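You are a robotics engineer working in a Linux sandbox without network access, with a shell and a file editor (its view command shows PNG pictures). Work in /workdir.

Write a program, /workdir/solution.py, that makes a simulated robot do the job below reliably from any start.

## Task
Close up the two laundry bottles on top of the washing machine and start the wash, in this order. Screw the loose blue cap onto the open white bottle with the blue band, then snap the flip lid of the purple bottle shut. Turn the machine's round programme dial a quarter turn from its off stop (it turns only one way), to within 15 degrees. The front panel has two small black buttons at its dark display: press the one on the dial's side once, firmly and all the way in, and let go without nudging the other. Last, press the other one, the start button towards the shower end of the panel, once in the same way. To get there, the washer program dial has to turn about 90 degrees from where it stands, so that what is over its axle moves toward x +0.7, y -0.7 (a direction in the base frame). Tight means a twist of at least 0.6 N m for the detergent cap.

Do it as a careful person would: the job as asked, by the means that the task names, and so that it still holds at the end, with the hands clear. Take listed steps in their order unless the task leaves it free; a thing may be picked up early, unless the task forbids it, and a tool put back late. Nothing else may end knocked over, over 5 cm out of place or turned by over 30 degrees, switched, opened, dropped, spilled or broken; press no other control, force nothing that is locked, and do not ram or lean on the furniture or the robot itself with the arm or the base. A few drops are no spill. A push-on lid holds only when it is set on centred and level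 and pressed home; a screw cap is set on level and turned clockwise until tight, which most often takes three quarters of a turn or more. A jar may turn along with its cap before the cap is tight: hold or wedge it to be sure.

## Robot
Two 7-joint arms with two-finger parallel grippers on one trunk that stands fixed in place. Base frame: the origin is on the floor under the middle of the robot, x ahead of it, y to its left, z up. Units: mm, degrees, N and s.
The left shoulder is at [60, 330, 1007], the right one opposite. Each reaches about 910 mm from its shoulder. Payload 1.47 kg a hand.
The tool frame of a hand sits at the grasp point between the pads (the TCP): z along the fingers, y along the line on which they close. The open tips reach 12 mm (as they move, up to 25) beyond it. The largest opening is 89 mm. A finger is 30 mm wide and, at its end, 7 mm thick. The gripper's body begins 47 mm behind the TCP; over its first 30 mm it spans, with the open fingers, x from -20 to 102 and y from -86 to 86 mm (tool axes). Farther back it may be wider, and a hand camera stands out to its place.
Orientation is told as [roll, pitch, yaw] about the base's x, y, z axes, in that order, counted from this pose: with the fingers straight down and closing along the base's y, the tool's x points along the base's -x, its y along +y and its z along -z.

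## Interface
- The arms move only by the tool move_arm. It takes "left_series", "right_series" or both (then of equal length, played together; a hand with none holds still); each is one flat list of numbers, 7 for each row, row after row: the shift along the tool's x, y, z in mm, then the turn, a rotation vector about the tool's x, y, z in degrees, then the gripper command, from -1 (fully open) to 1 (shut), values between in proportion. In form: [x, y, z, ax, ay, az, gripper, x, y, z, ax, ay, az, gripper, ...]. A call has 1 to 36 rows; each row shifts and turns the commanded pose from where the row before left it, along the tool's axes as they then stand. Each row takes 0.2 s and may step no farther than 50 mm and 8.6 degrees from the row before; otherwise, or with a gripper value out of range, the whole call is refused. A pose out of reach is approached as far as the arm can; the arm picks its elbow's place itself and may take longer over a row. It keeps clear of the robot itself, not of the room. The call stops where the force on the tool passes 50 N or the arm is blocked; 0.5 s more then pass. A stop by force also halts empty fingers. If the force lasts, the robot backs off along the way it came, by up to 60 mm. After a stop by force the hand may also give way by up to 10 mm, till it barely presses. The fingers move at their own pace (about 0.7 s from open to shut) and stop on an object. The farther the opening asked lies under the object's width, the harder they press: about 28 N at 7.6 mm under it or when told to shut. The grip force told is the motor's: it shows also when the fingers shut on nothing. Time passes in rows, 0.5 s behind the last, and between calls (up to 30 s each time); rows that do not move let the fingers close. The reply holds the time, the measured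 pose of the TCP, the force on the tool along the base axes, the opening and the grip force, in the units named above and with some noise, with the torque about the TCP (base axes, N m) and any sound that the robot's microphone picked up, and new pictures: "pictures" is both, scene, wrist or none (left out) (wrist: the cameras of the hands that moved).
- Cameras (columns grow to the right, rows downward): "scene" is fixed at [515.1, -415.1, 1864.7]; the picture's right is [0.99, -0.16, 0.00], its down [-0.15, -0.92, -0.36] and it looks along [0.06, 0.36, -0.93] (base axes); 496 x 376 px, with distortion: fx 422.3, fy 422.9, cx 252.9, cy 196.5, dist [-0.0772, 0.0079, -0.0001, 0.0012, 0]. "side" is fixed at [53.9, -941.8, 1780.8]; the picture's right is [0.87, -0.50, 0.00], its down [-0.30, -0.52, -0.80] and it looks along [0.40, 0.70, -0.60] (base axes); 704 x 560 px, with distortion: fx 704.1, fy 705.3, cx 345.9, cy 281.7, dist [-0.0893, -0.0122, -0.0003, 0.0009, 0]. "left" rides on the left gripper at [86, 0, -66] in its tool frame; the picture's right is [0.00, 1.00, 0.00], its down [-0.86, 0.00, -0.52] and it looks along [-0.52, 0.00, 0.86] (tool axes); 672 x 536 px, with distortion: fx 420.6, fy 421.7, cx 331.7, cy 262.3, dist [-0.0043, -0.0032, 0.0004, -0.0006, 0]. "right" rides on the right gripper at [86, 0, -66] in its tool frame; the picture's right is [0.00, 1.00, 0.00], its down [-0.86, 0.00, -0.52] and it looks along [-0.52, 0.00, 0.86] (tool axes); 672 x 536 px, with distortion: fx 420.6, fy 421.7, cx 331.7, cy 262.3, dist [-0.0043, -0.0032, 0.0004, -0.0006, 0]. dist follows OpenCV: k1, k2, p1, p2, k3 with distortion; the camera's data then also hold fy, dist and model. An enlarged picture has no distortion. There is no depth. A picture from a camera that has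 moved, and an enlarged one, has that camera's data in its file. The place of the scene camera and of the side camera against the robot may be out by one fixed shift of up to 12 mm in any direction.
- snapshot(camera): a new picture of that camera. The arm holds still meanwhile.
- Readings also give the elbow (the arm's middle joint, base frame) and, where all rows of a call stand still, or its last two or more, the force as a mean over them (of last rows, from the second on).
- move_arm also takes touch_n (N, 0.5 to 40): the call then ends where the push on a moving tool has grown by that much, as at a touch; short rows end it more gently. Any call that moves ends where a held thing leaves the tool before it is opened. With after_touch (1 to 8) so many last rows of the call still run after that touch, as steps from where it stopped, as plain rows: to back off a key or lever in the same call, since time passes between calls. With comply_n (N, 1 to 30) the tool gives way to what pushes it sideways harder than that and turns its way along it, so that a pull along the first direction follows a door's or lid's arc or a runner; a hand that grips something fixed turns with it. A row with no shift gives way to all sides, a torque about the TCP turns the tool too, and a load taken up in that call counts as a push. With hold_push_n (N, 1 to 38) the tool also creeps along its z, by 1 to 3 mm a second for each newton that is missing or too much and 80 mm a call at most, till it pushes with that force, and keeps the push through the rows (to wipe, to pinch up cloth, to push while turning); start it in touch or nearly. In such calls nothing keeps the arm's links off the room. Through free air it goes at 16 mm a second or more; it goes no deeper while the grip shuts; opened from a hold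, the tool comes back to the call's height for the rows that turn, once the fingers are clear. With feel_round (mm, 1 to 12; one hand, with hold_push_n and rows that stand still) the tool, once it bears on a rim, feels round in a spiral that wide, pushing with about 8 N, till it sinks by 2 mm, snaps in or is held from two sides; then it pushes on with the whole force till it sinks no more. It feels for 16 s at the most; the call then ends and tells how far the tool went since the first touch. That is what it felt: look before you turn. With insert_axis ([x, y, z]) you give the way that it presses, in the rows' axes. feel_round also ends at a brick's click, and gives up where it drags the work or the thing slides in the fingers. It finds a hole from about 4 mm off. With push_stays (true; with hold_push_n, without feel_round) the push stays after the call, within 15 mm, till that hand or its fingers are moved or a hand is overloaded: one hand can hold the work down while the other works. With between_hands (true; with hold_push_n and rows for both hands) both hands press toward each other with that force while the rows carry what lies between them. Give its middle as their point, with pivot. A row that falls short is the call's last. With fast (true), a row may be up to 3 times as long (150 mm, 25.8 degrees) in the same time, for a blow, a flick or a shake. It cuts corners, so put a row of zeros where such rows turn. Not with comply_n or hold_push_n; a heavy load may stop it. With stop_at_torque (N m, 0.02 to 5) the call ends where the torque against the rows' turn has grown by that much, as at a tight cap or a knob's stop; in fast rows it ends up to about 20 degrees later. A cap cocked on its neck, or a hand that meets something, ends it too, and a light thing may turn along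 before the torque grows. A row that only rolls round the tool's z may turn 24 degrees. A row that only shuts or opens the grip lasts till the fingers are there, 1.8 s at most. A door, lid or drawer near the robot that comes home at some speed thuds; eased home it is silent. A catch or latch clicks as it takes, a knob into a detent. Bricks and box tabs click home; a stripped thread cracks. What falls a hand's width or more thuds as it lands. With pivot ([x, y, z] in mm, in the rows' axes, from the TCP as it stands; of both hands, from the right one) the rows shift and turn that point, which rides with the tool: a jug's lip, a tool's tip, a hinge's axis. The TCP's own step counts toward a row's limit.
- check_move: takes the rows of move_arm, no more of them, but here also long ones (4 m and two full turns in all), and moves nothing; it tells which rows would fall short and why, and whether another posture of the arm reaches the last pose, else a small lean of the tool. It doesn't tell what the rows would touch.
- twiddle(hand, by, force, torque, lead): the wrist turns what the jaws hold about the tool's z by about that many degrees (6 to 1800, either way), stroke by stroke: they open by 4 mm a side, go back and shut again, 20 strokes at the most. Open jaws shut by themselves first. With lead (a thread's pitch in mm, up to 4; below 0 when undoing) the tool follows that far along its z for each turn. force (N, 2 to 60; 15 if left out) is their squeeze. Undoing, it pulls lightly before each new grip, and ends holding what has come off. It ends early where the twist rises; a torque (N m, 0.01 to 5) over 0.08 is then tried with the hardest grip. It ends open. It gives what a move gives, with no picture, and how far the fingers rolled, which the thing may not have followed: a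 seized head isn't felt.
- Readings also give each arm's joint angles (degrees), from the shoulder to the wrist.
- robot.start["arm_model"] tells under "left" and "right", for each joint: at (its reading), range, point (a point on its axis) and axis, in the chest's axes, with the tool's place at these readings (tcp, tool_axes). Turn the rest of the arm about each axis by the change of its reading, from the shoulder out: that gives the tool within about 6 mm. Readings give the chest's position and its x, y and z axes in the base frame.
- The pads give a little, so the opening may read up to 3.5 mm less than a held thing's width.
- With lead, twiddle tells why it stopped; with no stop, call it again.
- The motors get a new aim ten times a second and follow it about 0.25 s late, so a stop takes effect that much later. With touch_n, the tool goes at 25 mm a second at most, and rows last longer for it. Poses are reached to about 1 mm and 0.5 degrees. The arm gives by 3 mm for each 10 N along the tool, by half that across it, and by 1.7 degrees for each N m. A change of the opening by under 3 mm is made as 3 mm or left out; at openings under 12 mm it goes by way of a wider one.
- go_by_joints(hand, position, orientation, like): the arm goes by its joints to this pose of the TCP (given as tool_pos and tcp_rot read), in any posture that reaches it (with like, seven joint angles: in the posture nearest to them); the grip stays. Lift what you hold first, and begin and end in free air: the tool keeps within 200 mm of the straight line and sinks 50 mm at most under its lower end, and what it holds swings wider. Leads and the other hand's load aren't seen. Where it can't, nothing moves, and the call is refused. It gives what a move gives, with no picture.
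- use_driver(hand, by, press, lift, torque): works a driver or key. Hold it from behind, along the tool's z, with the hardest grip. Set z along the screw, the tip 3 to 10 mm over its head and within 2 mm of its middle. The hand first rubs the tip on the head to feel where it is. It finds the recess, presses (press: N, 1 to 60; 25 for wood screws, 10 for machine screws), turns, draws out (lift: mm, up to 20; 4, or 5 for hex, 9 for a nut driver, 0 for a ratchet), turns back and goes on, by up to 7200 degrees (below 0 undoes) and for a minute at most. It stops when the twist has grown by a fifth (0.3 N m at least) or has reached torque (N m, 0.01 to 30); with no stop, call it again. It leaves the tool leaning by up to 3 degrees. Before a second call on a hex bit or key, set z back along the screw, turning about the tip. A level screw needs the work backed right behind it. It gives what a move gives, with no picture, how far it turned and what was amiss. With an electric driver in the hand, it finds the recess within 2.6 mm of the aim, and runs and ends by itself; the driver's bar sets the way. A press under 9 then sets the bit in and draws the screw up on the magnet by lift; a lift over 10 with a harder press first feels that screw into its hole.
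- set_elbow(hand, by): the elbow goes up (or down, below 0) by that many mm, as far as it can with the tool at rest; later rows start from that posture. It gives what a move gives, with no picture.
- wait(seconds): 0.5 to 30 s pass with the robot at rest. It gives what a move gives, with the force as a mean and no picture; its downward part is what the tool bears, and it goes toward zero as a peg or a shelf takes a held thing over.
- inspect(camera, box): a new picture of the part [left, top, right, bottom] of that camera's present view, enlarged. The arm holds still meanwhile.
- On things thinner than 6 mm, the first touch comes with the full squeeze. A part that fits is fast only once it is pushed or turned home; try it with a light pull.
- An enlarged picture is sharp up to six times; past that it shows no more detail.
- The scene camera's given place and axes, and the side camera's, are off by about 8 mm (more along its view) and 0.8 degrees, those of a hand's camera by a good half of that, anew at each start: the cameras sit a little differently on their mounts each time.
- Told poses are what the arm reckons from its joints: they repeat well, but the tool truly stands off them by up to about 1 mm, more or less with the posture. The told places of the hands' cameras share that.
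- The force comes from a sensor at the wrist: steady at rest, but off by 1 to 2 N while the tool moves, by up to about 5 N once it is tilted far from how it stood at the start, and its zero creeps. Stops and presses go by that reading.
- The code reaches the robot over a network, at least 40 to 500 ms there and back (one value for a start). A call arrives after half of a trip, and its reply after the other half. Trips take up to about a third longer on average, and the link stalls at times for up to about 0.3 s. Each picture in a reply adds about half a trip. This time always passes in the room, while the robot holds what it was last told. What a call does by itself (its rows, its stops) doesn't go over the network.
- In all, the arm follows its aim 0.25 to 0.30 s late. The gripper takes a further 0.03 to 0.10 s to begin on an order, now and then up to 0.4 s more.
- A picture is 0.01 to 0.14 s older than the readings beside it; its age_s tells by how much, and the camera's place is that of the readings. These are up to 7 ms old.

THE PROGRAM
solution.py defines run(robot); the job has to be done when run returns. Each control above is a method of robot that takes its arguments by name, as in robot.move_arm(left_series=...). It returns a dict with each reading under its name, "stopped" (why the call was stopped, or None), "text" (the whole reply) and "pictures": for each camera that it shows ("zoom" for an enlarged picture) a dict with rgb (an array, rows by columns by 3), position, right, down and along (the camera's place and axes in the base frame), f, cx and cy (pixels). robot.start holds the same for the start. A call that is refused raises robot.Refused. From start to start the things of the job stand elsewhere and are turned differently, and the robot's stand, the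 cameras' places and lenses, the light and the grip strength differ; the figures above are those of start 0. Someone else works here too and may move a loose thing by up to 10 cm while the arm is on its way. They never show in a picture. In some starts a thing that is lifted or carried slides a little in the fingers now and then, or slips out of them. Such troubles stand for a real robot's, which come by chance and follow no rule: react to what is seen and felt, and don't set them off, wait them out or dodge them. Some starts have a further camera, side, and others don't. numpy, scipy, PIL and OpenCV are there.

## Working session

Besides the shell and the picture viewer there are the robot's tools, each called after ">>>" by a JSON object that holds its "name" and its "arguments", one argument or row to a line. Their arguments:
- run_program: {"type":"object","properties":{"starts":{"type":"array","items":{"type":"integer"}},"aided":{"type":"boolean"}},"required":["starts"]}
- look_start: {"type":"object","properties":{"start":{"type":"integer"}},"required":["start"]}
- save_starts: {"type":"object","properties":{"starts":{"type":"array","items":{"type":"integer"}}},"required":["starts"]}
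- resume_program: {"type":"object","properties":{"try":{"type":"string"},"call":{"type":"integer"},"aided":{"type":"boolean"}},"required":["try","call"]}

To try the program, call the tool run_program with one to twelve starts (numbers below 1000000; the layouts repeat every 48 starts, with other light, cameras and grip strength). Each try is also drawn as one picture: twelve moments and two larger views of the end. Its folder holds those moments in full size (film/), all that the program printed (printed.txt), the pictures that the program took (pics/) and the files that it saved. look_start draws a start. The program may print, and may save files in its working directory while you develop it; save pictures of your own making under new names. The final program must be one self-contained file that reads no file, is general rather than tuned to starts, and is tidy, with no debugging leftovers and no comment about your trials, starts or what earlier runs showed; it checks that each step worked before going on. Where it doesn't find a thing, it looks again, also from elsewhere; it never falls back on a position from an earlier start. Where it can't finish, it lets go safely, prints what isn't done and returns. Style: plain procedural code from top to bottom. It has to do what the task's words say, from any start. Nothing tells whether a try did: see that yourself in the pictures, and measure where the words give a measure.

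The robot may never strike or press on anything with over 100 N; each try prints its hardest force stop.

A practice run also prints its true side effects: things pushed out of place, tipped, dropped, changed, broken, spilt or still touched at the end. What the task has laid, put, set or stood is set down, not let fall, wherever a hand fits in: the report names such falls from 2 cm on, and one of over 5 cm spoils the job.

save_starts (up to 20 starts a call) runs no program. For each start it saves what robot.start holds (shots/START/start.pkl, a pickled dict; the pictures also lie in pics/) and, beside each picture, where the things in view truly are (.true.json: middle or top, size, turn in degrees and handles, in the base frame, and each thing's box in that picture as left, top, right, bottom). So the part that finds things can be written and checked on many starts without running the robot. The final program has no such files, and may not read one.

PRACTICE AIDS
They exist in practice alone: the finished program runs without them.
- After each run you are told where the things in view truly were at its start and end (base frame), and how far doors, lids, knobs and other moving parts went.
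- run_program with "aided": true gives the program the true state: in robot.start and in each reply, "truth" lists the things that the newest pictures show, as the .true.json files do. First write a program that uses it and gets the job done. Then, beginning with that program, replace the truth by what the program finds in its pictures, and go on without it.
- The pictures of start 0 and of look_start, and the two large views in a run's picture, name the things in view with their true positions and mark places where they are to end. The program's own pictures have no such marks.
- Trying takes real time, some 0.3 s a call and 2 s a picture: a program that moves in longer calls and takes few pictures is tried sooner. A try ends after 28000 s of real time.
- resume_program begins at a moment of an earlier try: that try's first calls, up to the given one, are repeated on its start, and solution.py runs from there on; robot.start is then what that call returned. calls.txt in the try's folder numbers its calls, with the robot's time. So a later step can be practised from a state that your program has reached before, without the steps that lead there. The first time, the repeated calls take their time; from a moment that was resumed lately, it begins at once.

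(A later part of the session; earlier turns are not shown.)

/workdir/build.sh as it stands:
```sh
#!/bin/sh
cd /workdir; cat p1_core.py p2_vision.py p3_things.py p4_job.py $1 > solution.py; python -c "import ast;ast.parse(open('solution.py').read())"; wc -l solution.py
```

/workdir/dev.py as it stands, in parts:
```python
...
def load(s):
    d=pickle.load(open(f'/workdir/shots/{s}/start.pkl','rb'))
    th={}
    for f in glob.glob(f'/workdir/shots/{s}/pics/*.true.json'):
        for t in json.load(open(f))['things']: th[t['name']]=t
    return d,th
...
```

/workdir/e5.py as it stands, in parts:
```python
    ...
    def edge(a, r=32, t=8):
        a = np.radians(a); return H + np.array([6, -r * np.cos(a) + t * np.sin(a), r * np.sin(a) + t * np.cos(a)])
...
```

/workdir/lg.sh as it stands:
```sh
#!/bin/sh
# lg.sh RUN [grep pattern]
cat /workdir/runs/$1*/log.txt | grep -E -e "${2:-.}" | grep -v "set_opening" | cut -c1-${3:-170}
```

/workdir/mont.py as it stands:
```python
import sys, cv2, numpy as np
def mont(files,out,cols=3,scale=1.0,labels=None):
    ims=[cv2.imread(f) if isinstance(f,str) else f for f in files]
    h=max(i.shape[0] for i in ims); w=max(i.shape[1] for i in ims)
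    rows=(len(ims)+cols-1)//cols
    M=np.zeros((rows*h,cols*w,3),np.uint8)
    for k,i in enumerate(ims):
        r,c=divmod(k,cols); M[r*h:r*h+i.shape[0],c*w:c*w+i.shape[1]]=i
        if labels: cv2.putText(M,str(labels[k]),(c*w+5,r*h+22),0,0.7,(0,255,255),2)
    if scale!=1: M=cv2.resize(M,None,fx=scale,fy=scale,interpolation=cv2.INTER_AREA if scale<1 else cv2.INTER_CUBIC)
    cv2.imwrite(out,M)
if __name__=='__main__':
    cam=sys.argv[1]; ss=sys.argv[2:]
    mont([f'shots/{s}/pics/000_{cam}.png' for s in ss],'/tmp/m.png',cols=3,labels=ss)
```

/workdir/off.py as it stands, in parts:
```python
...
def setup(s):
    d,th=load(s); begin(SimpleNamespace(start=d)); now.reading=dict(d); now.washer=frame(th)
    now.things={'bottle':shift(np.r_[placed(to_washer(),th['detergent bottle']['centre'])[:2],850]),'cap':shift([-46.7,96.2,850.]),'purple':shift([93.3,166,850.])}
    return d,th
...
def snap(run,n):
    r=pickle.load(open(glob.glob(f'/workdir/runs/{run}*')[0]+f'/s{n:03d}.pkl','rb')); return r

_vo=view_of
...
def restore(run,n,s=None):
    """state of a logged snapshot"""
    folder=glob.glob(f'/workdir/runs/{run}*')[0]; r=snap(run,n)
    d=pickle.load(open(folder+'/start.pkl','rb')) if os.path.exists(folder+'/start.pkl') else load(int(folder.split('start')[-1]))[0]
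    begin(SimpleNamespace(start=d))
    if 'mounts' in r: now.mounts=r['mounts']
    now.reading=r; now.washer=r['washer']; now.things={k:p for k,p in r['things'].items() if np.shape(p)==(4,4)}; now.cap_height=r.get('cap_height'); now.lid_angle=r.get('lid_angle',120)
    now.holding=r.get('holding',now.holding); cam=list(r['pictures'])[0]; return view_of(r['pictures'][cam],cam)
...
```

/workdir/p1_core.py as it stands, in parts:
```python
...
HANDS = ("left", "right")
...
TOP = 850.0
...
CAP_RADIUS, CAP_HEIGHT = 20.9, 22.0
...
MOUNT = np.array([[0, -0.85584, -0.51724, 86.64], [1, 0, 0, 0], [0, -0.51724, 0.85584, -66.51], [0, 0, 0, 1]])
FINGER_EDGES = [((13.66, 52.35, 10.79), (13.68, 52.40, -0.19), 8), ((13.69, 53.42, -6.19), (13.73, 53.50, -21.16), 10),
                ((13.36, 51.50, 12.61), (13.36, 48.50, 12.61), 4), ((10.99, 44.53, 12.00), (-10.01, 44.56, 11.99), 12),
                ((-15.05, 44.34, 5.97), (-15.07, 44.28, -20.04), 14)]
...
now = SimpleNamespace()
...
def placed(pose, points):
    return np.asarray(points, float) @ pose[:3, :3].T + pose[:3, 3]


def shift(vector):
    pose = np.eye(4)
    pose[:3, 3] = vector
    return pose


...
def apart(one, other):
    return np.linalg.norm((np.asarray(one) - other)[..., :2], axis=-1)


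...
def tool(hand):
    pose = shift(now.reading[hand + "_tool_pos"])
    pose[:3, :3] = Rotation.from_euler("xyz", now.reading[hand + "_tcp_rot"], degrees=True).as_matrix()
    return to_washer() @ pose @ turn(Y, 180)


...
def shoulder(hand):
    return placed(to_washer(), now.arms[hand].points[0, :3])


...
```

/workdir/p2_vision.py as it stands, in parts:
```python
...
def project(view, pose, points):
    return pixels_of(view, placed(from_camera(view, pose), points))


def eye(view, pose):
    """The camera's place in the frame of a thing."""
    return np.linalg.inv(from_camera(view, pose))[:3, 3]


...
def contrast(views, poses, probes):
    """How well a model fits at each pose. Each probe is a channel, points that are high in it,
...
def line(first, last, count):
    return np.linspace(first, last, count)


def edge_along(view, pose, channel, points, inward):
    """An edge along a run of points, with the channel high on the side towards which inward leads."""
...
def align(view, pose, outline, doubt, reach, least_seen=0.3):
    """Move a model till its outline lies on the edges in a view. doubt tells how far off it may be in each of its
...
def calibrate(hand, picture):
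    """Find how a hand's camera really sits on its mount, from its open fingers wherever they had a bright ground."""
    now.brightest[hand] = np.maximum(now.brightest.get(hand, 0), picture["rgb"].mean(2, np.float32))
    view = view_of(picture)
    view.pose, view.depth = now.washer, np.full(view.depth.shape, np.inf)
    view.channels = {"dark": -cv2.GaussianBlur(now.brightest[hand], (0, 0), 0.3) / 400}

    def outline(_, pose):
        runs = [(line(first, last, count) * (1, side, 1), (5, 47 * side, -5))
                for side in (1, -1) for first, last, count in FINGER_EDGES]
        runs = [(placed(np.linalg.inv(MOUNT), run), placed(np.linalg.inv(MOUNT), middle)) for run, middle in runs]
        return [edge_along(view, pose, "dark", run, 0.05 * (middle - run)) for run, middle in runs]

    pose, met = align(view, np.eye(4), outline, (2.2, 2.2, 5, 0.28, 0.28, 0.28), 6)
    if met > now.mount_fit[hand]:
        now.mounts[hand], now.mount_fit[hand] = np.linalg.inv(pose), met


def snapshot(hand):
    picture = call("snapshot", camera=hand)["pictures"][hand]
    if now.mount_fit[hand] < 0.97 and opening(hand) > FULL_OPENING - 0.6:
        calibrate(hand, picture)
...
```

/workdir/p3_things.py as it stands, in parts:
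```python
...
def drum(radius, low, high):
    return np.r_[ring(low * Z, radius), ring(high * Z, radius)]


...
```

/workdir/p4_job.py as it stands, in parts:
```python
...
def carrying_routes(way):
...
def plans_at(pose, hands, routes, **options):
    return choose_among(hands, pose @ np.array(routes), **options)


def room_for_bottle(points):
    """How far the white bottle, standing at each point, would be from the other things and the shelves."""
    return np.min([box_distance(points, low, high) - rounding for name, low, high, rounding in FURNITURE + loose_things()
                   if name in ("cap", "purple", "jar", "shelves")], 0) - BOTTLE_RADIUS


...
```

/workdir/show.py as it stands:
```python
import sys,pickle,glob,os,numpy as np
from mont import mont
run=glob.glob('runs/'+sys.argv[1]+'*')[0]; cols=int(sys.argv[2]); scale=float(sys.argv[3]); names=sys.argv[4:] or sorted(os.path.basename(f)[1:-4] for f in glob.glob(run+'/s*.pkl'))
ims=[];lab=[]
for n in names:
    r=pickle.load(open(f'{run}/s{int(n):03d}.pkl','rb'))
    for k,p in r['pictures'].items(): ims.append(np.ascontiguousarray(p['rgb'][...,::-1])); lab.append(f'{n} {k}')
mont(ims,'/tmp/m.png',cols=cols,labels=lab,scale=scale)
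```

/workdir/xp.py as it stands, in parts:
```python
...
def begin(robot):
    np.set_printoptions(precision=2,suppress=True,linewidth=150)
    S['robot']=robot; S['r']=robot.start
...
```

```bash
cd /workdir && ./lg.sh 019_start3 . 200 | head -90; cat runs/019_start1/printed.txt | head
```

```text
#1 t7 go_to/go_to  r p[ -39.1 -217.7 1331.9] F[ 0.4  0.3 -0.7] Tz0.04 w88.8  
   go right True head10 dip29 gap96 res48 score43 calls1 cpu0.1
   see#2 bottle 0.93 [ -6.3 290.3 850. ] yaw0.0 err[4.6 6.8]
   see#2 cap 1.00 [-47.8  95.9 850. ] yaw0.0
   see#2 purple 0.94 [ 92.4 166.  850. ] yaw-0.6
washer err [5.  5.7 0. ] -0.19 {'left': 0.55, 'right': np.float64(0.99)}
   go left True head18 dip30 gap20 res47 score35 calls12 cpu1.2
   see#15 bottle 0.46 none
#16 t31 carry_bottle/approach  l p[ -36.1  198.8 1098.7] F[-3.2 -1.5 -1.5] Tz-0.32 w88.8  
   see#17 bottle 0.43 none
#18 t34 go_to/go_to  r p[ -39.6 -217.6 1332.8] F[ 0.1  0.4 -0.5] Tz0.01 w88.8  
   go right True head10 dip29 gap85 res55 score47 calls1 cpu0.0
   see#19 bottle 0.43 none
   go right False head55 dip25 gap51 res65 score43 calls0 cpu0.0
   go left True head-90 dip90 gap105 res61 score41 calls9 cpu0.1
   go right True head55 dip25 gap51 res65 score43 calls6 cpu0.1
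   see#35 bottle 0.89 [ -4.1 285.1 850. ] yaw0.0 err[6.8 1.6]
#36 t59 go_to/go_to  r p[ -33.5  191.6 1099.4] F[ 0.6  0.4 -0.8] Tz0.03 w88.8  
   go right True head18 dip30 gap23 res64 score37 calls1 cpu0.1
   see#37 bottle 0.80 [ -8.9 284.5 850. ] yaw0.0 err[2.  1.1]
   see#37 purple 0.49 none
#38 t60 carry_bottle/approach  r p[ -23.6  238.5 1070.2] F[ 0.4  0.4 -0.6] Tz0.03 w88.8  
   see#39 bottle 0.98 [ -9.1 284.1 850. ] yaw0.0 err[1.8 0.6]
#41 t65 carry_bottle/take {'touch_n': 6} r p[ -13.1  274.3 1048.9] F[ 0.6  0.4 -0.5] Tz0.04 w63.9  
#43 t72 bring_bottle_in_reach/carry_bottle  r p[-234.6  195.1 1055.9] F[ 0.4  0.4 -3.7] Tz0.04 w34.8  
   TRUE bottle[-231.  204.  952.][104.0, 1]
#44 t74 bring_bottle_in_reach/carry_bottle {'touch_n': 6} r p[-235.1  195.4 1049.3] F[1.1 0.6 1.9] Tz0.04 w34.8  
   TRUE bottle[-232.  204.  945.][104.0, 1]
   TRUE bottle[-231.  204.  945.][104.0, 0]
#46 t76 carry_bottle/release  r p[-253.3  137.1 1082. ] F[ 0.9  0.5 -0.7] Tz0.07 w63.6  
   see#48 bottle 0.84 [-229.6  205.6  850. ] yaw0.0 err[0.9 1.3]
   see#48 cap 0.91 [-50.3  91.7 850. ] yaw0.0 err[1.7 1.3]
   go left False head0 dip90 gap25 res42 score37 calls0 cpu0.0
#49 t85 go_to/go_to  r p[  -5.2 -380.1 1271. ] F[-0.1  0.1 -0.1] Tz-0.01 w88.5  
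   go right True head135 dip90 gap102 res60 score41 calls1 cpu0.1
   go left True head0 dip90 gap25 res42 score37 calls7 cpu0.2
   see#57 cap 0.45 none
#58 t97 pick_cap/approach  l p[-47.   94.9 987. ] F[-0.5  0.1 -0.1] Tz0.01 w88.8  
   see#59 cap 0.45 none
#60 t101 go_to/go_to  l p[-126.8 -192.6 1233.5] F[-3.6 -1.2 -2. ] Tz-0.38 w88.8  
   go left True head25 dip21 gap96 res50 score43 calls1 cpu0.1
   see#61 cap 1.00 [-63.   89.7 850. ] yaw0.0 err[-11.   -0.7]
#62 t106 go_to/go_to  l p[-63.8  88.9 987.3] F[-0.2 -0.1 -0.2] Tz0.01 w88.8  
   go left True head-20 dip90 gap25 res51 score38 calls1 cpu0.1
   see#63 cap 0.45 none
#64 t108 pick_cap/approach  l p[-63.3  88.9 987.8] F[-0.3 -0.4 -0.2] Tz0.01 w88.8  
   see#65 cap 0.45 none
#66 t113 go_to/go_to  l p[-126.  -191.5 1234.2] F[-3.7 -1.1 -1.8] Tz-0.39 w88.8  
   go left True head25 dip21 gap95 res50 score43 calls1 cpu0.0
   see#67 cap 1.00 [-63.6  89.3 850. ] yaw0.0 err[-11.7  -1. ]
#68 t117 go_to/go_to  l p[-63.9  90.5 987.3] F[ 0.1  0.8 -0.2] Tz0.01 w88.8  
   go left True head-20 dip90 gap25 res52 score38 calls1 cpu0.1
   see#69 cap 0.43 none
#70 t119 pick_cap/approach  l p[-63.8  89.2 987.7] F[-0.1 -0.1  0. ] Tz0.00 w88.8  
   see#71 cap 0.43 none
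#72 t125 go_to/go_to  r p[ -39.7 -216.5 1332.1] F[ 0.4  0.2 -0.7] Tz0.04 w88.5  
   go right True head10 dip29 gap83 res56 score43 calls1 cpu0.1
   see#73 cap 1.00 [-47.9  96.  850. ] yaw0.0 err[4.1 5.7]
#74 t126 go_to/go_to  l p[-47.4  95.6 988.4] F[-0.2 -0.1  0.3] Tz-0.01 w88.8  
   go left True head-20 dip90 gap25 res42 score42 calls1 cpu0.0
   see#75 cap 0.53 none
#76 t128 pick_cap/approach  l p[-48.5  96.3 986.3] F[-0.1 -0.3 -0.1] Tz0.00 w88.8  
   see#77 cap 0.45 none
#78 t130 go_to/go_to  r p[ -39.2 -217.2 1333.5] F[ 0.5  0.5 -0.7] Tz0.05 w88.5  
   go right True head10 dip29 gap96 res54 score47 calls1 cpu0.0
   see#79 cap 1.00 [-47.7  95.6 850. ] yaw0.0 err[4.3 5.3]
#80 t132 go_to/go_to  l p[-47.3  95.3 988. ] F[-0.2 -0.2 -0.1] Tz0.01 w88.8  
   go left True head-20 dip90 gap25 res42 score42 calls1 cpu0.0
   see#81 cap 0.45 none
#82 t133 pick_cap/approach  l p[-48.2  96.2 988.2] F[ 0.1 -0.1 -0.1] Tz0.01 w88.8  
   see#83 cap 0.47 none
#84 t135 go_to/go_to  r p[ -39.1 -216.9 1331.9] F[ 0.5  0.5 -0.5] Tz0.04 w88.5  
   go right True head10 dip29 gap96 res54 score47 calls1 cpu0.0
   see#85 cap 1.00 [-47.7  96.1 850. ] yaw0.0 err[4.3 5.8]
Stopped: the cap could not be approached
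Not done: screw the cap on; shut the flip lid; turn the dial; press the temperature button; press the start button
Stopped: the cap does not come tight
Not done: screw the cap on; shut the flip lid; turn the dial; press the temperature button; press the start button
```

```bash
cd /workdir && export OMP_NUM_THREADS=1 OPENBLAS_NUM_THREADS=1 && python show.py 019_start3 3 0.7 15 17 19 57 61 75 && grep -m3 "torque grew" runs/019_start1/calls.txt | cut -c1-600; sed -n 70,75p runs/019_start1/calls.txt | cut -c1-400
```

```text
70 162.4 s move_arm
71 165.8 s move_arm
72 167.6 s move_arm
73 169.6 s move_arm
74 171.2 s move_arm
75 172.8 s move_arm
```

View /tmp/m.png

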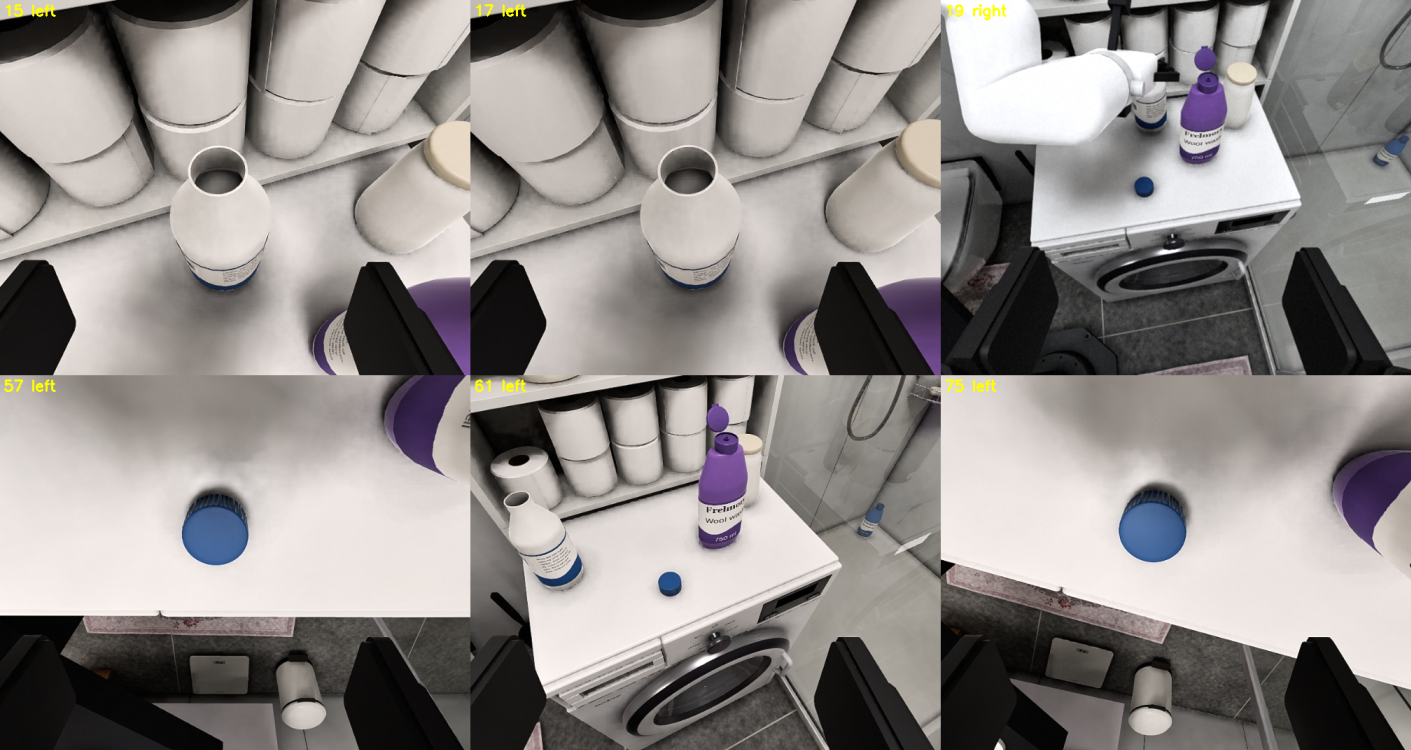

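```bash
cd /workdir && export OMP_NUM_THREADS=1 OPENBLAS_NUM_THREADS=1 && cat > t26.py <<'E'
from off import *
v=restore('019_start3',57); r=now.reading; p=r['pictures']['left']
print({k:(np.round(x,4) if k!='rgb' else x.shape) if not isinstance(x,str) else x for k,x in p.items()})
print('nominal mount', np.linalg.inv(now.washer@tool('left'))@_vo(p).pose)
np.set_printoptions(precision=3)
print(np.linalg.inv(now.washer@tool('left'))@_vo(p).pose); print(MOUNT)
vv=_vo(p); vv.rgb=p['rgb']
im=np.ascontiguousarray(p['rgb'][...,::-1]); im=(255*(im/255.)**0.5).astype(np.uint8)
for side in (1,-1):
    for a,b,c in FINGER_EDGES:
        for q in project(vv,tool('left'),line(a,b,c)*(1,side,1)): cv2.circle(im,tuple(np.round(q).astype(int).tolist()),1,(0,255,0),-1)
for q in project(vv,now.things['cap'],drum(CAP_RADIUS,0,22)): cv2.circle(im,tuple(np.round(q).astype(int).tolist()),1,(0,0,255),-1)
cv2.imwrite('/tmp/m.png',cv2.resize(im,None,fx=1.6,fy=1.6))
E
python t26.py; cat runs/019_start1/printed.txt | tail -3; grep -n "torque grew" -r runs/019_start1/*.txt | head -2 | cut -c1-300
```

```text
{'position': array([ 669.4,   28.9, 1055.6]), 'right': array([ 0.7, -0.7,  0. ]), 'down': array([-0.6, -0.6,  0.5]), 'along': array([-0.4, -0.4, -0.9]), 'f': np.float64(420.6), 'cx': np.float64(331.7), 'cy': np.float64(262.3), 'fy': np.float64(421.7), 'dist': array([-0., -0.,  0., -0.,  0.]), 'model': 'radial', 'age_s': np.float64(0.017), 'rgb': (536, 672, 3)}
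Stopped: the cap does not come tight
Not done: screw the cap on; shut the flip lid; turn the dial; press the temperature button; press the start button

runs/019_start1/log.txt:96:#73 t170 cap_white_bottle/screw_cap {'stop_at_torque': 0.9} l p[-224.9  169.7 1048.3] F[-0.4 -0.6 -0.2] Tz-0.34 w42.4  STOP stopped in row 3 (left hand): the torque grew by the amount asked; the commanded pose is n
runs/019_start1/log.txt:102:#77 t177 cap_white_bottle/screw_cap {'stop_at_torque': 0.9} l p[-224.8  169.9 1048.6] F[ 0.7 -0.  -0.1] Tz-0.52 w42.0  STOP stopped in row 3 (left hand): the torque grew by the amount asked; the commanded pose is nTraceback (most recent call last):
  File "/workdir/t26.py", line 4, in <module>
    print('nominal mount', np.linalg.inv(now.washer@tool('left'))@_vo(p).pose)
                                                                  ^^^
NameError: name '_vo' is not defined
```

View /tmp/m.png

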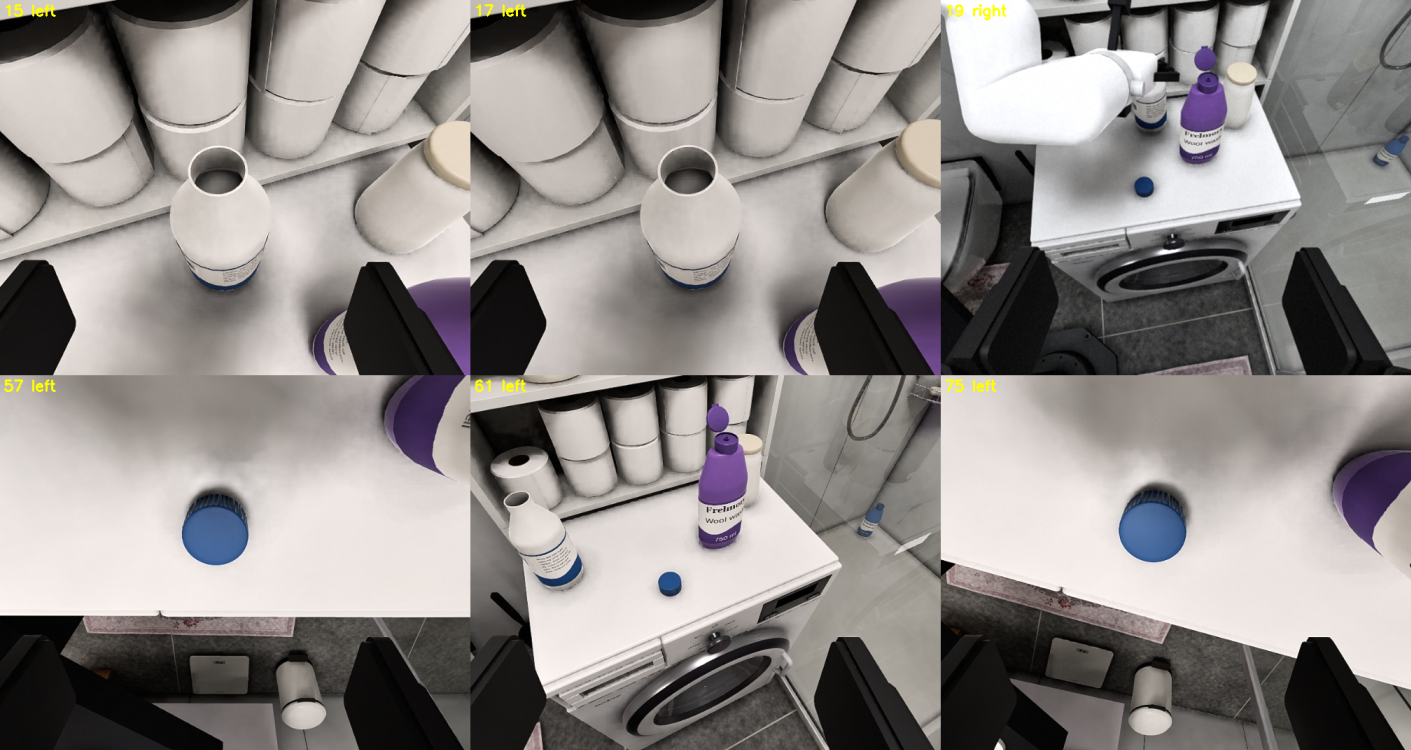

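```bash
cd /workdir && export OMP_NUM_THREADS=1 OPENBLAS_NUM_THREADS=1 && sed -i 's/_vo(p)/view_of(p)/g' t26.py && python t26.py
```

```text
{'position': array([ 669.4,   28.9, 1055.6]), 'right': array([ 0.7, -0.7,  0. ]), 'down': array([-0.6, -0.6,  0.5]), 'along': array([-0.4, -0.4, -0.9]), 'f': np.float64(420.6), 'cx': np.float64(331.7), 'cy': np.float64(262.3), 'fy': np.float64(421.7), 'dist': array([-0., -0.,  0., -0.,  0.]), 'model': 'radial', 'age_s': np.float64(0.017), 'rgb': (536, 672, 3)}
nominal mount [[ -0.   -0.9  -0.5  86.8]
 [  1.   -0.   -0.   -0.7]
 [  0.   -0.5   0.9 -66.8]
 [  0.    0.    0.    1. ]]
[[ -0.002  -0.856  -0.518  86.786]
 [  1.     -0.001  -0.002  -0.696]
 [  0.001  -0.518   0.856 -66.754]
 [  0.      0.      0.      1.   ]]
[[  0.     -0.856  -0.517  86.64 ]
 [  1.      0.      0.      0.   ]
 [  0.     -0.517   0.856 -66.51 ]
 [  0.      0.      0.      1.   ]]
```

View /tmp/m.png

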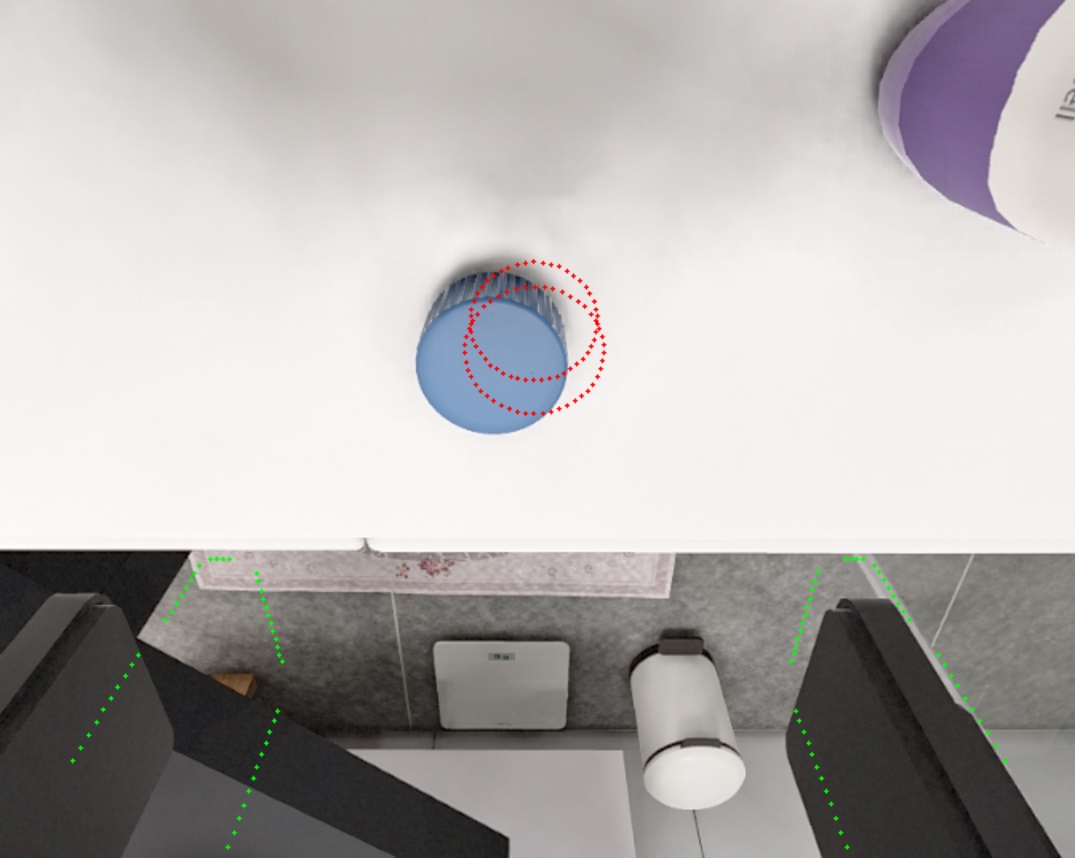

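```bash
cd /workdir && export OMP_NUM_THREADS=1 OPENBLAS_NUM_THREADS=1 && python - <<'E'
import re
s=open('p2_vision.py').read()
old=s[s.index("    def outline(_, pose):\n        runs"):s.index("    if met > now.mount_fit[hand]:")]
new='''    runs = [(line(first, last, count) * (1, side, 1), (5, 47 * side, -5))
            for side in (1, -1) for first, last, count in FINGER_EDGES]
    runs = [(placed(np.linalg.inv(MOUNT), run), placed(np.linalg.inv(MOUNT), middle)) for run, middle in runs]

    def outline(_, pose):
        return [edge_along(view, pose, "dark", run, 0.05 * (middle - run)) for run, middle in runs]

    _, points, normals = (np.concatenate(column) for column in zip(*(([0], *edge[1:]) for edge in outline(view, np.eye(4)))))
    outward = np.c_[1.5 * normals, np.zeros(len(normals))]
    guesses = np.array([shift(each) for each in np.mgrid[-16:17:2, -16:17:2, -24:25:3].reshape(3, -1).T])
    rough = guesses[contrast([view], guesses, [("dark", points - outward, points + outward, 1, None)]).argmax()]
    pose, met = align(view, rough, outline, (2.2, 2.2, 5, 0.28, 0.28, 0.28), 3)
'''
open('p2_vision.py','w').write(s.replace(old,new))
E
cat > t27.py <<'E'
from off import *
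import off
res=[]
for s in range(48):
    d,th=load(s); t=time.process_time(); begin(SimpleNamespace(start=d)); 
    print(s,*[f"{h[0]} {now.mount_fit[h]:.2f} {now.mounts[h][:3,3] if h in now.mounts else None}" for h in HANDS], f'{time.process_time()-t:.1f}')
v=restore('019_start3',15); now.mounts={}; now.mount_fit['left']=0.55
for n in (15,17,57,61):
    calibrate('left',snap('019_start3',n)['pictures']['left']); print(n,now.mount_fit['left'],now.mounts['left'][:3,3],Rotation.from_matrix(now.mounts['left'][:3,:3]).as_rotvec(degrees=True).round(2).tolist())
E
python t27.py
```

```text
0 l 0.94 [ 1.  -2.3  1.3] r 1.00 [1.5 1.4 2.1] 0.4
1 l 0.88 [0.1 3.1 1.2] r 1.00 [-1.8  2.  -8.5] 0.4
2 l 0.96 [-0.6  0.8 -4.6] r 0.99 [-1.8 -1.   0.9] 0.4
3 l 1.00 [ 7.3 -0.3 21.2] r 0.99 [ 1.2 -0.9  1.8] 0.4
4 l 0.93 [ 0.  -2.2  6.9] r 1.00 [-0.  -2.8  2.5] 0.4
5 l 1.00 [ 1.6  0.9 -6.2] r 1.00 [-0.7  1.7  6.2] 0.4
6 l 0.62 [-2.4 -3.8  5. ] r 0.90 [2.4 4.4 6.5] 0.4
7 l 1.00 [-0.1 -0.7 -0.6] r 0.87 [ 4.1 -3.8 -6. ] 0.4
8 l 1.00 [-2.9 -1.2 -1.9] r 0.99 [ 0.3  3.1 -2.3] 0.4
9 l 0.90 [-2.9 -0.1  5.5] r 1.00 [-0.9 -2.3  0.3] 0.3
10 l 0.80 [ 3.5 -1.3 -2.5] r 0.98 [ 1.   2.4 -3.2] 0.3
11 l 0.87 [ 2.8 -1.3 -2.4] r 0.90 [ 2.4 -2.6  3.1] 0.4
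12 l 0.95 [-0.6 -1.1 -4.6] r 1.00 [-0.8  0.9 -0.8] 0.3
13 l 0.85 [-0.4 -2.4  1.7] r 0.99 [-0.2 -0.1  4.4] 0.4
14 l 0.82 [-5.1  0.5  6.1] r 0.99 [ 2.  -0.4 -0.3] 0.5
15 l 1.00 [ 1.3 -4.2  8. ] r 1.00 [-0.   4.3  3.9] 0.4
16 l 0.96 [ 1.7 -0.   4. ] r 0.97 [1.7 2.  0.2] 0.3
17 l 0.75 [1.3 3.4 5.1] r 0.92 [2.6 2.3 4.8] 0.3
18 l 1.00 [-0.   0.6  1.2] r 0.89 [ 4.6 -1.1 -9. ] 0.4
19 l 1.00 [ 0.3 -0.5 -1.1] r 0.98 [ 0.2  2.1 -2.6] 0.4
20 l 0.93 [-2.5 -0.1 -3.6] r 0.99 [ 2.  -3.5  6. ] 0.3
21 l 1.00 [ 0.3 -0.8  4.3] r 0.92 [ 1.3 -2.5 -7.3] 0.3
22 l 0.91 [0.5 4.1 0.3] r 0.90 [ 0.8  2.8 -9.3] 0.3
23 l 0.97 [-1.4  0.5 -2.6] r 0.92 [4.3 4.1 7.7] 0.4
24 l 0.87 [-2.4  2.7  5.9] r 0.98 [ 0.9 -0.1 -6.1] 0.4
25 l 1.00 [ 2.6  2.5 -3.4] r 0.95 [ 2.1 -1.5  4.2] 0.4
26 l 1.00 [-1.5 -1.7  3. ] r 0.99 [ 0.7  4.4 -8.2] 0.4
27 l 0.75 [-3.4 -4.8 -1.8] r 0.99 [-1.   2.3 -6.5] 0.4
28 l 1.00 [ 1.1 -2.8 -0.5] r 0.99 [1.8 1.2 0.6] 0.4
29 l 0.89 [1.4 2.2 7. ] r 1.00 [-1.8  1.1 -4.8] 0.3
30 l 1.00 [-0.7  2.4 -0.5] r 1.00 [-1.  -1.2  0.8] 0.3
31 l 1.00 [ 0.4 -6.6  9.4] r 0.86 [-2.4 -2.4 11. ] 0.4
32 l 0.94 [4.8 0.  9. ] r 1.00 [-1.7 -3.6  9.7] 0.4
33 l 0.92 [0.1 1.3 0.8] r 1.00 [-1.3 -2.6 -6.3] 0.4
34 l 0.86 [ 1.4 -2.1  1.5] r 0.99 [2.2 1.6 2.8] 0.4
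35 l 0.73 [-6.8  2.2 -6. ] r 0.89 [-4.2 -2.3 -9.4] 0.3
36 l 0.91 [3.1 1.4 1.3] r 1.00 [-1.4 -0.7 -0.9] 0.4
37 l 0.79 [2.5 0.6 7.6] r 0.88 [-5.1 -3.5  4.2] 0.4
38 l 0.82 [ 1.1  3.1 -1. ] r 0.91 [-2.9 -2.6 -0.2] 0.4
39 l 0.75 [ 5.2  0.7 -0.1] r 0.88 [-2.8 -2.8 -9. ] 0.4
40 l 1.00 [-0.   4.2 -5.9] r 0.96 [ 2.4 -1.8 14.8] 0.4
41 l 0.89 [-3.7  5.3  1.7] r 1.00 [-1.  -1.3 -7.5] 0.4
42 l 0.91 [ 0.1 -1.8  1.5] r 0.88 [-0.5 -1.3 17.5] 0.4
43 l 0.90 [ 3.2  2.2 -7.7] r 1.00 [ 2.6  0.6 -7.7] 0.4
44 l 0.89 [ 1.2 -0.8 -0.7] r 1.00 [ 0.2  1.1 -0.5] 0.4
45 l 1.00 [ 0.7 -3.   1.9] r 0.89 [-4.9 -1.6 -4.8] 0.3
46 l 0.80 [-5.9  6.   1.4] r 0.99 [-2.   1.3 -1.6] 0.3
47 l 0.92 [-1.4 -4.3  6.8] r 1.00 [-0.  -7.3  4. ] 0.3
15 1.0 [ 7.3 -0.2 21.2] [0.06, -0.01, -0.29]
17 1.0 [ 7.3 -0.2 21.2] [0.06, -0.01, -0.29]
57 1.0 [ 7.3 -0.2 21.2] [0.06, -0.01, -0.29]
61 1.0 [ 7.3 -0.2 21.2] [0.06, -0.01, -0.29]
```

```bash
cd /workdir && ./lg.sh 019_start8 "shut_lid|turn_dial|press_button|^dial|^button|panel|stroke" 190 | head -70; ./lg.sh 018 "^dial|^button|stroke"
```

```text
stroke 90.12221406874812 0.03
stroke 180.24425369069513 0.0
stroke 270.66601850640814 0.01
stroke 358.988135807571 0.83
#145 t203 shut_lid/approach  l p[  25.5  229.5 1129.5] F[ 0.6 -1.1  0.5] Tz0.14 w89.0  
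#148 t212 shut_lid {'touch_n': 6} l p[  78.8  151.8 1122.2] F[ 0.8 -0.8  1. ] Tz0.08 w0.0  
#149 t214 shut_lid {'touch_n': 4} l p[  79.1  150.9 1112.8] F[ 1.1 -0.4  4.8] Tz0.12 w0.0  
#150 t217 shut_lid {'hold_push_n': 20} l p[  78.7  150.  1110.8] F[ 1.6  0.2 20.6] Tz0.14 w0.0  
#151 t220 shut_lid {'hold_push_n': 28} l p[  78.   149.2 1108.2] F[ 2.2  0.1 27.4] Tz0.16 w0.0 click 
#152 t222 shut_lid  l p[  81.1  151.  1134.8] F[ 0.8 -0.9  0.8] Tz0.10 w0.0  
#153 t223 shut_lid  l p[  -9.2  160.1 1169.7] F[ 0.6 -0.6  1.2] Tz0.07 w0.0  
panel err dial[-1.2  1.1 -0.1] start[-1.3  1.7 -0.1] 1.00
   see#176 panel 0.99 [ 2.6  0.1 -1.3] yaw0.1 err dial[ 1.4  1.2 -1.4] start[ 1.3  2.2 -1.4]
#177 t259 turn_dial/approach  r p[ -6.8 -72.9 791.6] F[-1.4  1.3 -0.7] Tz-0.25 w88.3  
   see#178 panel 0.93 [ 2.2  0.3 -0.5] yaw0.2 err dial[ 1.1  1.4 -0.6] start[ 1.   2.7 -0.6]
#180 t263 turn_dial/take {'touch_n': 6} r p[ -0.4 -33.8 785. ] F[-1.3  1.4 -0.6] Tz-0.22 w65.6  
#182 t268 turn_dial  r p[  4.1 -33.5 785.5] F[-4.2  3.8 -0.3] Tz-0.90 w51.2 click 
#184 t272 turn_dial/release  r p[  18.5 -101.8  797.9] F[-2.1  1.  -0.3] Tz-0.28 w65.9  
   see#186 panel 1.00 [-0.6  0.4 -1.5] yaw0.1 err dial[-1.8  1.5 -1.6] start[-1.8  2.7 -1.6]
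dial 0.4091261949189214 88.43851968373171
   see#188 panel 1.00 [ 0.9  0.1 -0.9] yaw-0.2 err dial[-0.4  1.2 -1. ] start[-0.4  1.1 -1. ]
#189 t278 press_button/approach  r p[136.  -86.6 803.6] F[-1.2  1.3 -0.7] Tz-0.17 w89.0  
   see#190 panel 1.00 [ 0.1 -0.4 -1. ] yaw-0.2 err dial[-1.2  0.7 -1.1] start[-1.2  0.5 -1.1]
   see#192 panel 1.00 [ 1.  -0.8  0.2] yaw-0.2 err dial[-0.2  0.3  0.1] start[-0.2  0.1  0.1]
#193 t283 press_button  r p[135.5 -42.4 759.9] F[-1.7  1.  -0.1] Tz-0.21 w0.0  
#194 t284 press_button  r p[135.6 -32.9 759.7] F[-1.5  1.3 -0.2] Tz-0.19 w0.0  
#195 t285 press_button  r p[135.7 -31.  759.8] F[-2.2 -2.2  0.4] Tz-0.16 w0.0 click 
#196 t286 press_button  r p[135.7 -29.9 759.9] F[-3.1 -6.   1.7] Tz-0.12 w0.0  
#197 t287 press_button  r p[135.7 -29.9 759.9] F[ -5.3 -12.2   3.6] Tz-0.08 w0.0  
#198 t288 press_button  r p[135.7 -29.8 760. ] F[ -7.4 -19.2   5.2] Tz-0.01 w0.0  
#199 t290 press_button  r p[135.4 -42.  760. ] F[-1.4  1.4 -0.2] Tz-0.17 w0.0  
#200 t291 press_button  r p[134.2 -86.5 803.1] F[-1.8  1.3 -0.3] Tz-0.22 w0.0  
   see#201 panel 0.94 [ 0.9 -1.2  0.1] yaw-0.2 err dial[-0.4 -0.1 -0. ] start[-0.3 -0.5 -0. ]
button temperature True 0.34398496240601506 0.02443609022556391
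#202 t292 press_button  r p[ 135.  -118.3  828.4] F[-1.4  1.3 -0.4] Tz-0.17 w0.0  
   see#205 panel 1.00 [ 0.9 -1.4  0.5] yaw-0.3 err dial[-0.4 -0.3  0.4] start[-0.4 -0.9  0.4]
#206 t297 press_button/approach  r p[238.  -95.2 787.3] F[-1.2  1.3 -0.4] Tz-0.20 w89.0  
   see#207 panel 1.00 [ 0.2 -1.7  1.4] yaw-0.3 err dial[-1.1 -0.5  1.3] start[-1.  -1.1  1.3]
   see#209 panel 1.00 [ 0.5 -1.8  1.9] yaw-0.3 err dial[-0.8 -0.7  1.8] start[-0.8 -1.3  1.8]
#210 t302 press_button  r p[248.4 -43.8 757.7] F[-1.7  1.6 -0.3] Tz-0.27 w0.0  
#211 t303 press_button  r p[249.  -35.3 757.7] F[-1.2  1.3 -0.7] Tz-0.20 w0.0  
#212 t304 press_button  r p[249.  -32.5 757.8] F[-1.1 -0.1 -0.3] Tz-0.23 w0.0  
#213 t306 press_button  r p[249.2 -30.2 757.8] F[-2.4 -3.1  0. ] Tz-0.20 w0.0 click 
#214 t306 press_button  r p[249.2 -30.2 757.8] F[-4.8 -9.5  1.2] Tz-0.09 w0.0  
#215 t308 press_button  r p[249.2 -30.1 757.8] F[ -8.  -15.5   2.5] Tz-0.04 w0.0  
#216 t308 press_button  r p[249.2 -30.1 757.8] F[ -8.7 -21.3   3.2] Tz0.03 w0.0  
#217 t310 press_button  r p[248.6 -44.6 758.5] F[-1.3  1.4 -0.5] Tz-0.21 w0.0  
#218 t312 press_button  r p[237.7 -94.5 789. ] F[-1.2  1.3 -0.7] Tz-0.20 w0.0  
   see#219 panel 1.00 [ 0.2 -1.9  2. ] yaw-0.3 err dial[-1.1 -0.8  1.9] start[-1.  -1.3  1.9]
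button start True 0.29135338345864664 0.10056390977443609
#220 t314 press_button  r p[ 229.8 -130.4  805.5] F[-1.3  1.8 -0.6] Tz-0.21 w0.0  cat: '/workdir/runs/018*/log.txt': No such file or directory
```

```bash
cd /workdir && export OMP_NUM_THREADS=1 OPENBLAS_NUM_THREADS=1 && cat > t28.py <<'E'
from off import *
for s in (45,8):
    d,th=setup(s); standing_at=now.things['bottle']; place=np.r_[standing_at[:2,3],TOP+1]
    print(s,place,'room',room_for_bottle(place),'shoulders',shoulder('left'),shoulder('right'),[round(apart(shoulder(h),place)) for h in HANDS])
    for way in ((0,0,0),(-100,0,0),(-200,0,0),(-280,-40,0)):
        for h in HANDS:
            ps=plans_at(standing_at,[h],least=0,**carrying_routes(np.array(way,float)))
            print(way,h,[(round(np.degrees(np.arctan2(p.route[0][0,2],p.route[0][1,2]))),round(np.degrees(np.arcsin(-p.route[0][2,2]))),round(p.gap),round(p.reserve)) for p in ps[:4]])
E
python t28.py
```

```text
45 [ 61. 275. 851.] room 20.0 shoulders [-487.    26.1 1007.1] [-487.2 -633.9 1007.1] [602, 1061]
(0, 0, 0) left [(66, 30, 12, 35), (66, 30, 12, 37), (66, 15, 15, 25), (66, 15, 15, 24)]
(0, 0, 0) right []
(-100, 0, 0) left [(66, 30, 12, 33), (66, 30, 12, 34), (66, 30, 12, 35), (66, 15, 15, 14)]
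(-100, 0, 0) right []
(-200, 0, 0) left [(66, 30, 12, 27), (66, 50, 5, 28), (66, 50, 5, 28), (66, 15, 15, 8)]
(-200, 0, 0) right []
(-280, -40, 0) left [(66, 30, 12, 22), (66, 30, 12, 21), (54, 30, 4, 22), (54, 30, 4, 19)]
(-280, -40, 0) right []
8 [ 70.  287.8 851. ] room 7.207540057075164 shoulders [-737.5  -78.6 1006.9] [-270.7 -545.2 1006.9] [887, 900]
(0, 0, 0) left [(54, 15, 8, 36), (54, 15, 8, 35), (54, 15, 8, 36), (54, 15, 8, 37)]
(0, 0, 0) right [(54, 0, 2, 22), (54, 0, 2, 19), (54, 0, 2, 12), (54, 0, 2, 12)]
(-100, 0, 0) left [(54, 15, 8, 36), (54, 15, 8, 35), (54, 15, 8, 38), (54, 15, 8, 38)]
(-100, 0, 0) right [(54, 0, 3, 16), (54, 0, 3, 15), (54, 0, 3, 15), (54, 0, 2, 9)]
(-200, 0, 0) left [(54, 15, 8, 26), (54, 15, 8, 26), (54, 15, 8, 21), (54, 15, 8, 20)]
(-200, 0, 0) right [(54, 0, 2, 18), (54, 0, 2, 7), (54, 0, 2, 8)]
(-280, -40, 0) left [(54, 15, 8, 28), (54, 15, 8, 31), (54, 15, 8, 31), (54, 15, 8, 33)]
(-280, -40, 0) right [(54, 0, 2, 17), (54, 0, 2, 17)]
```

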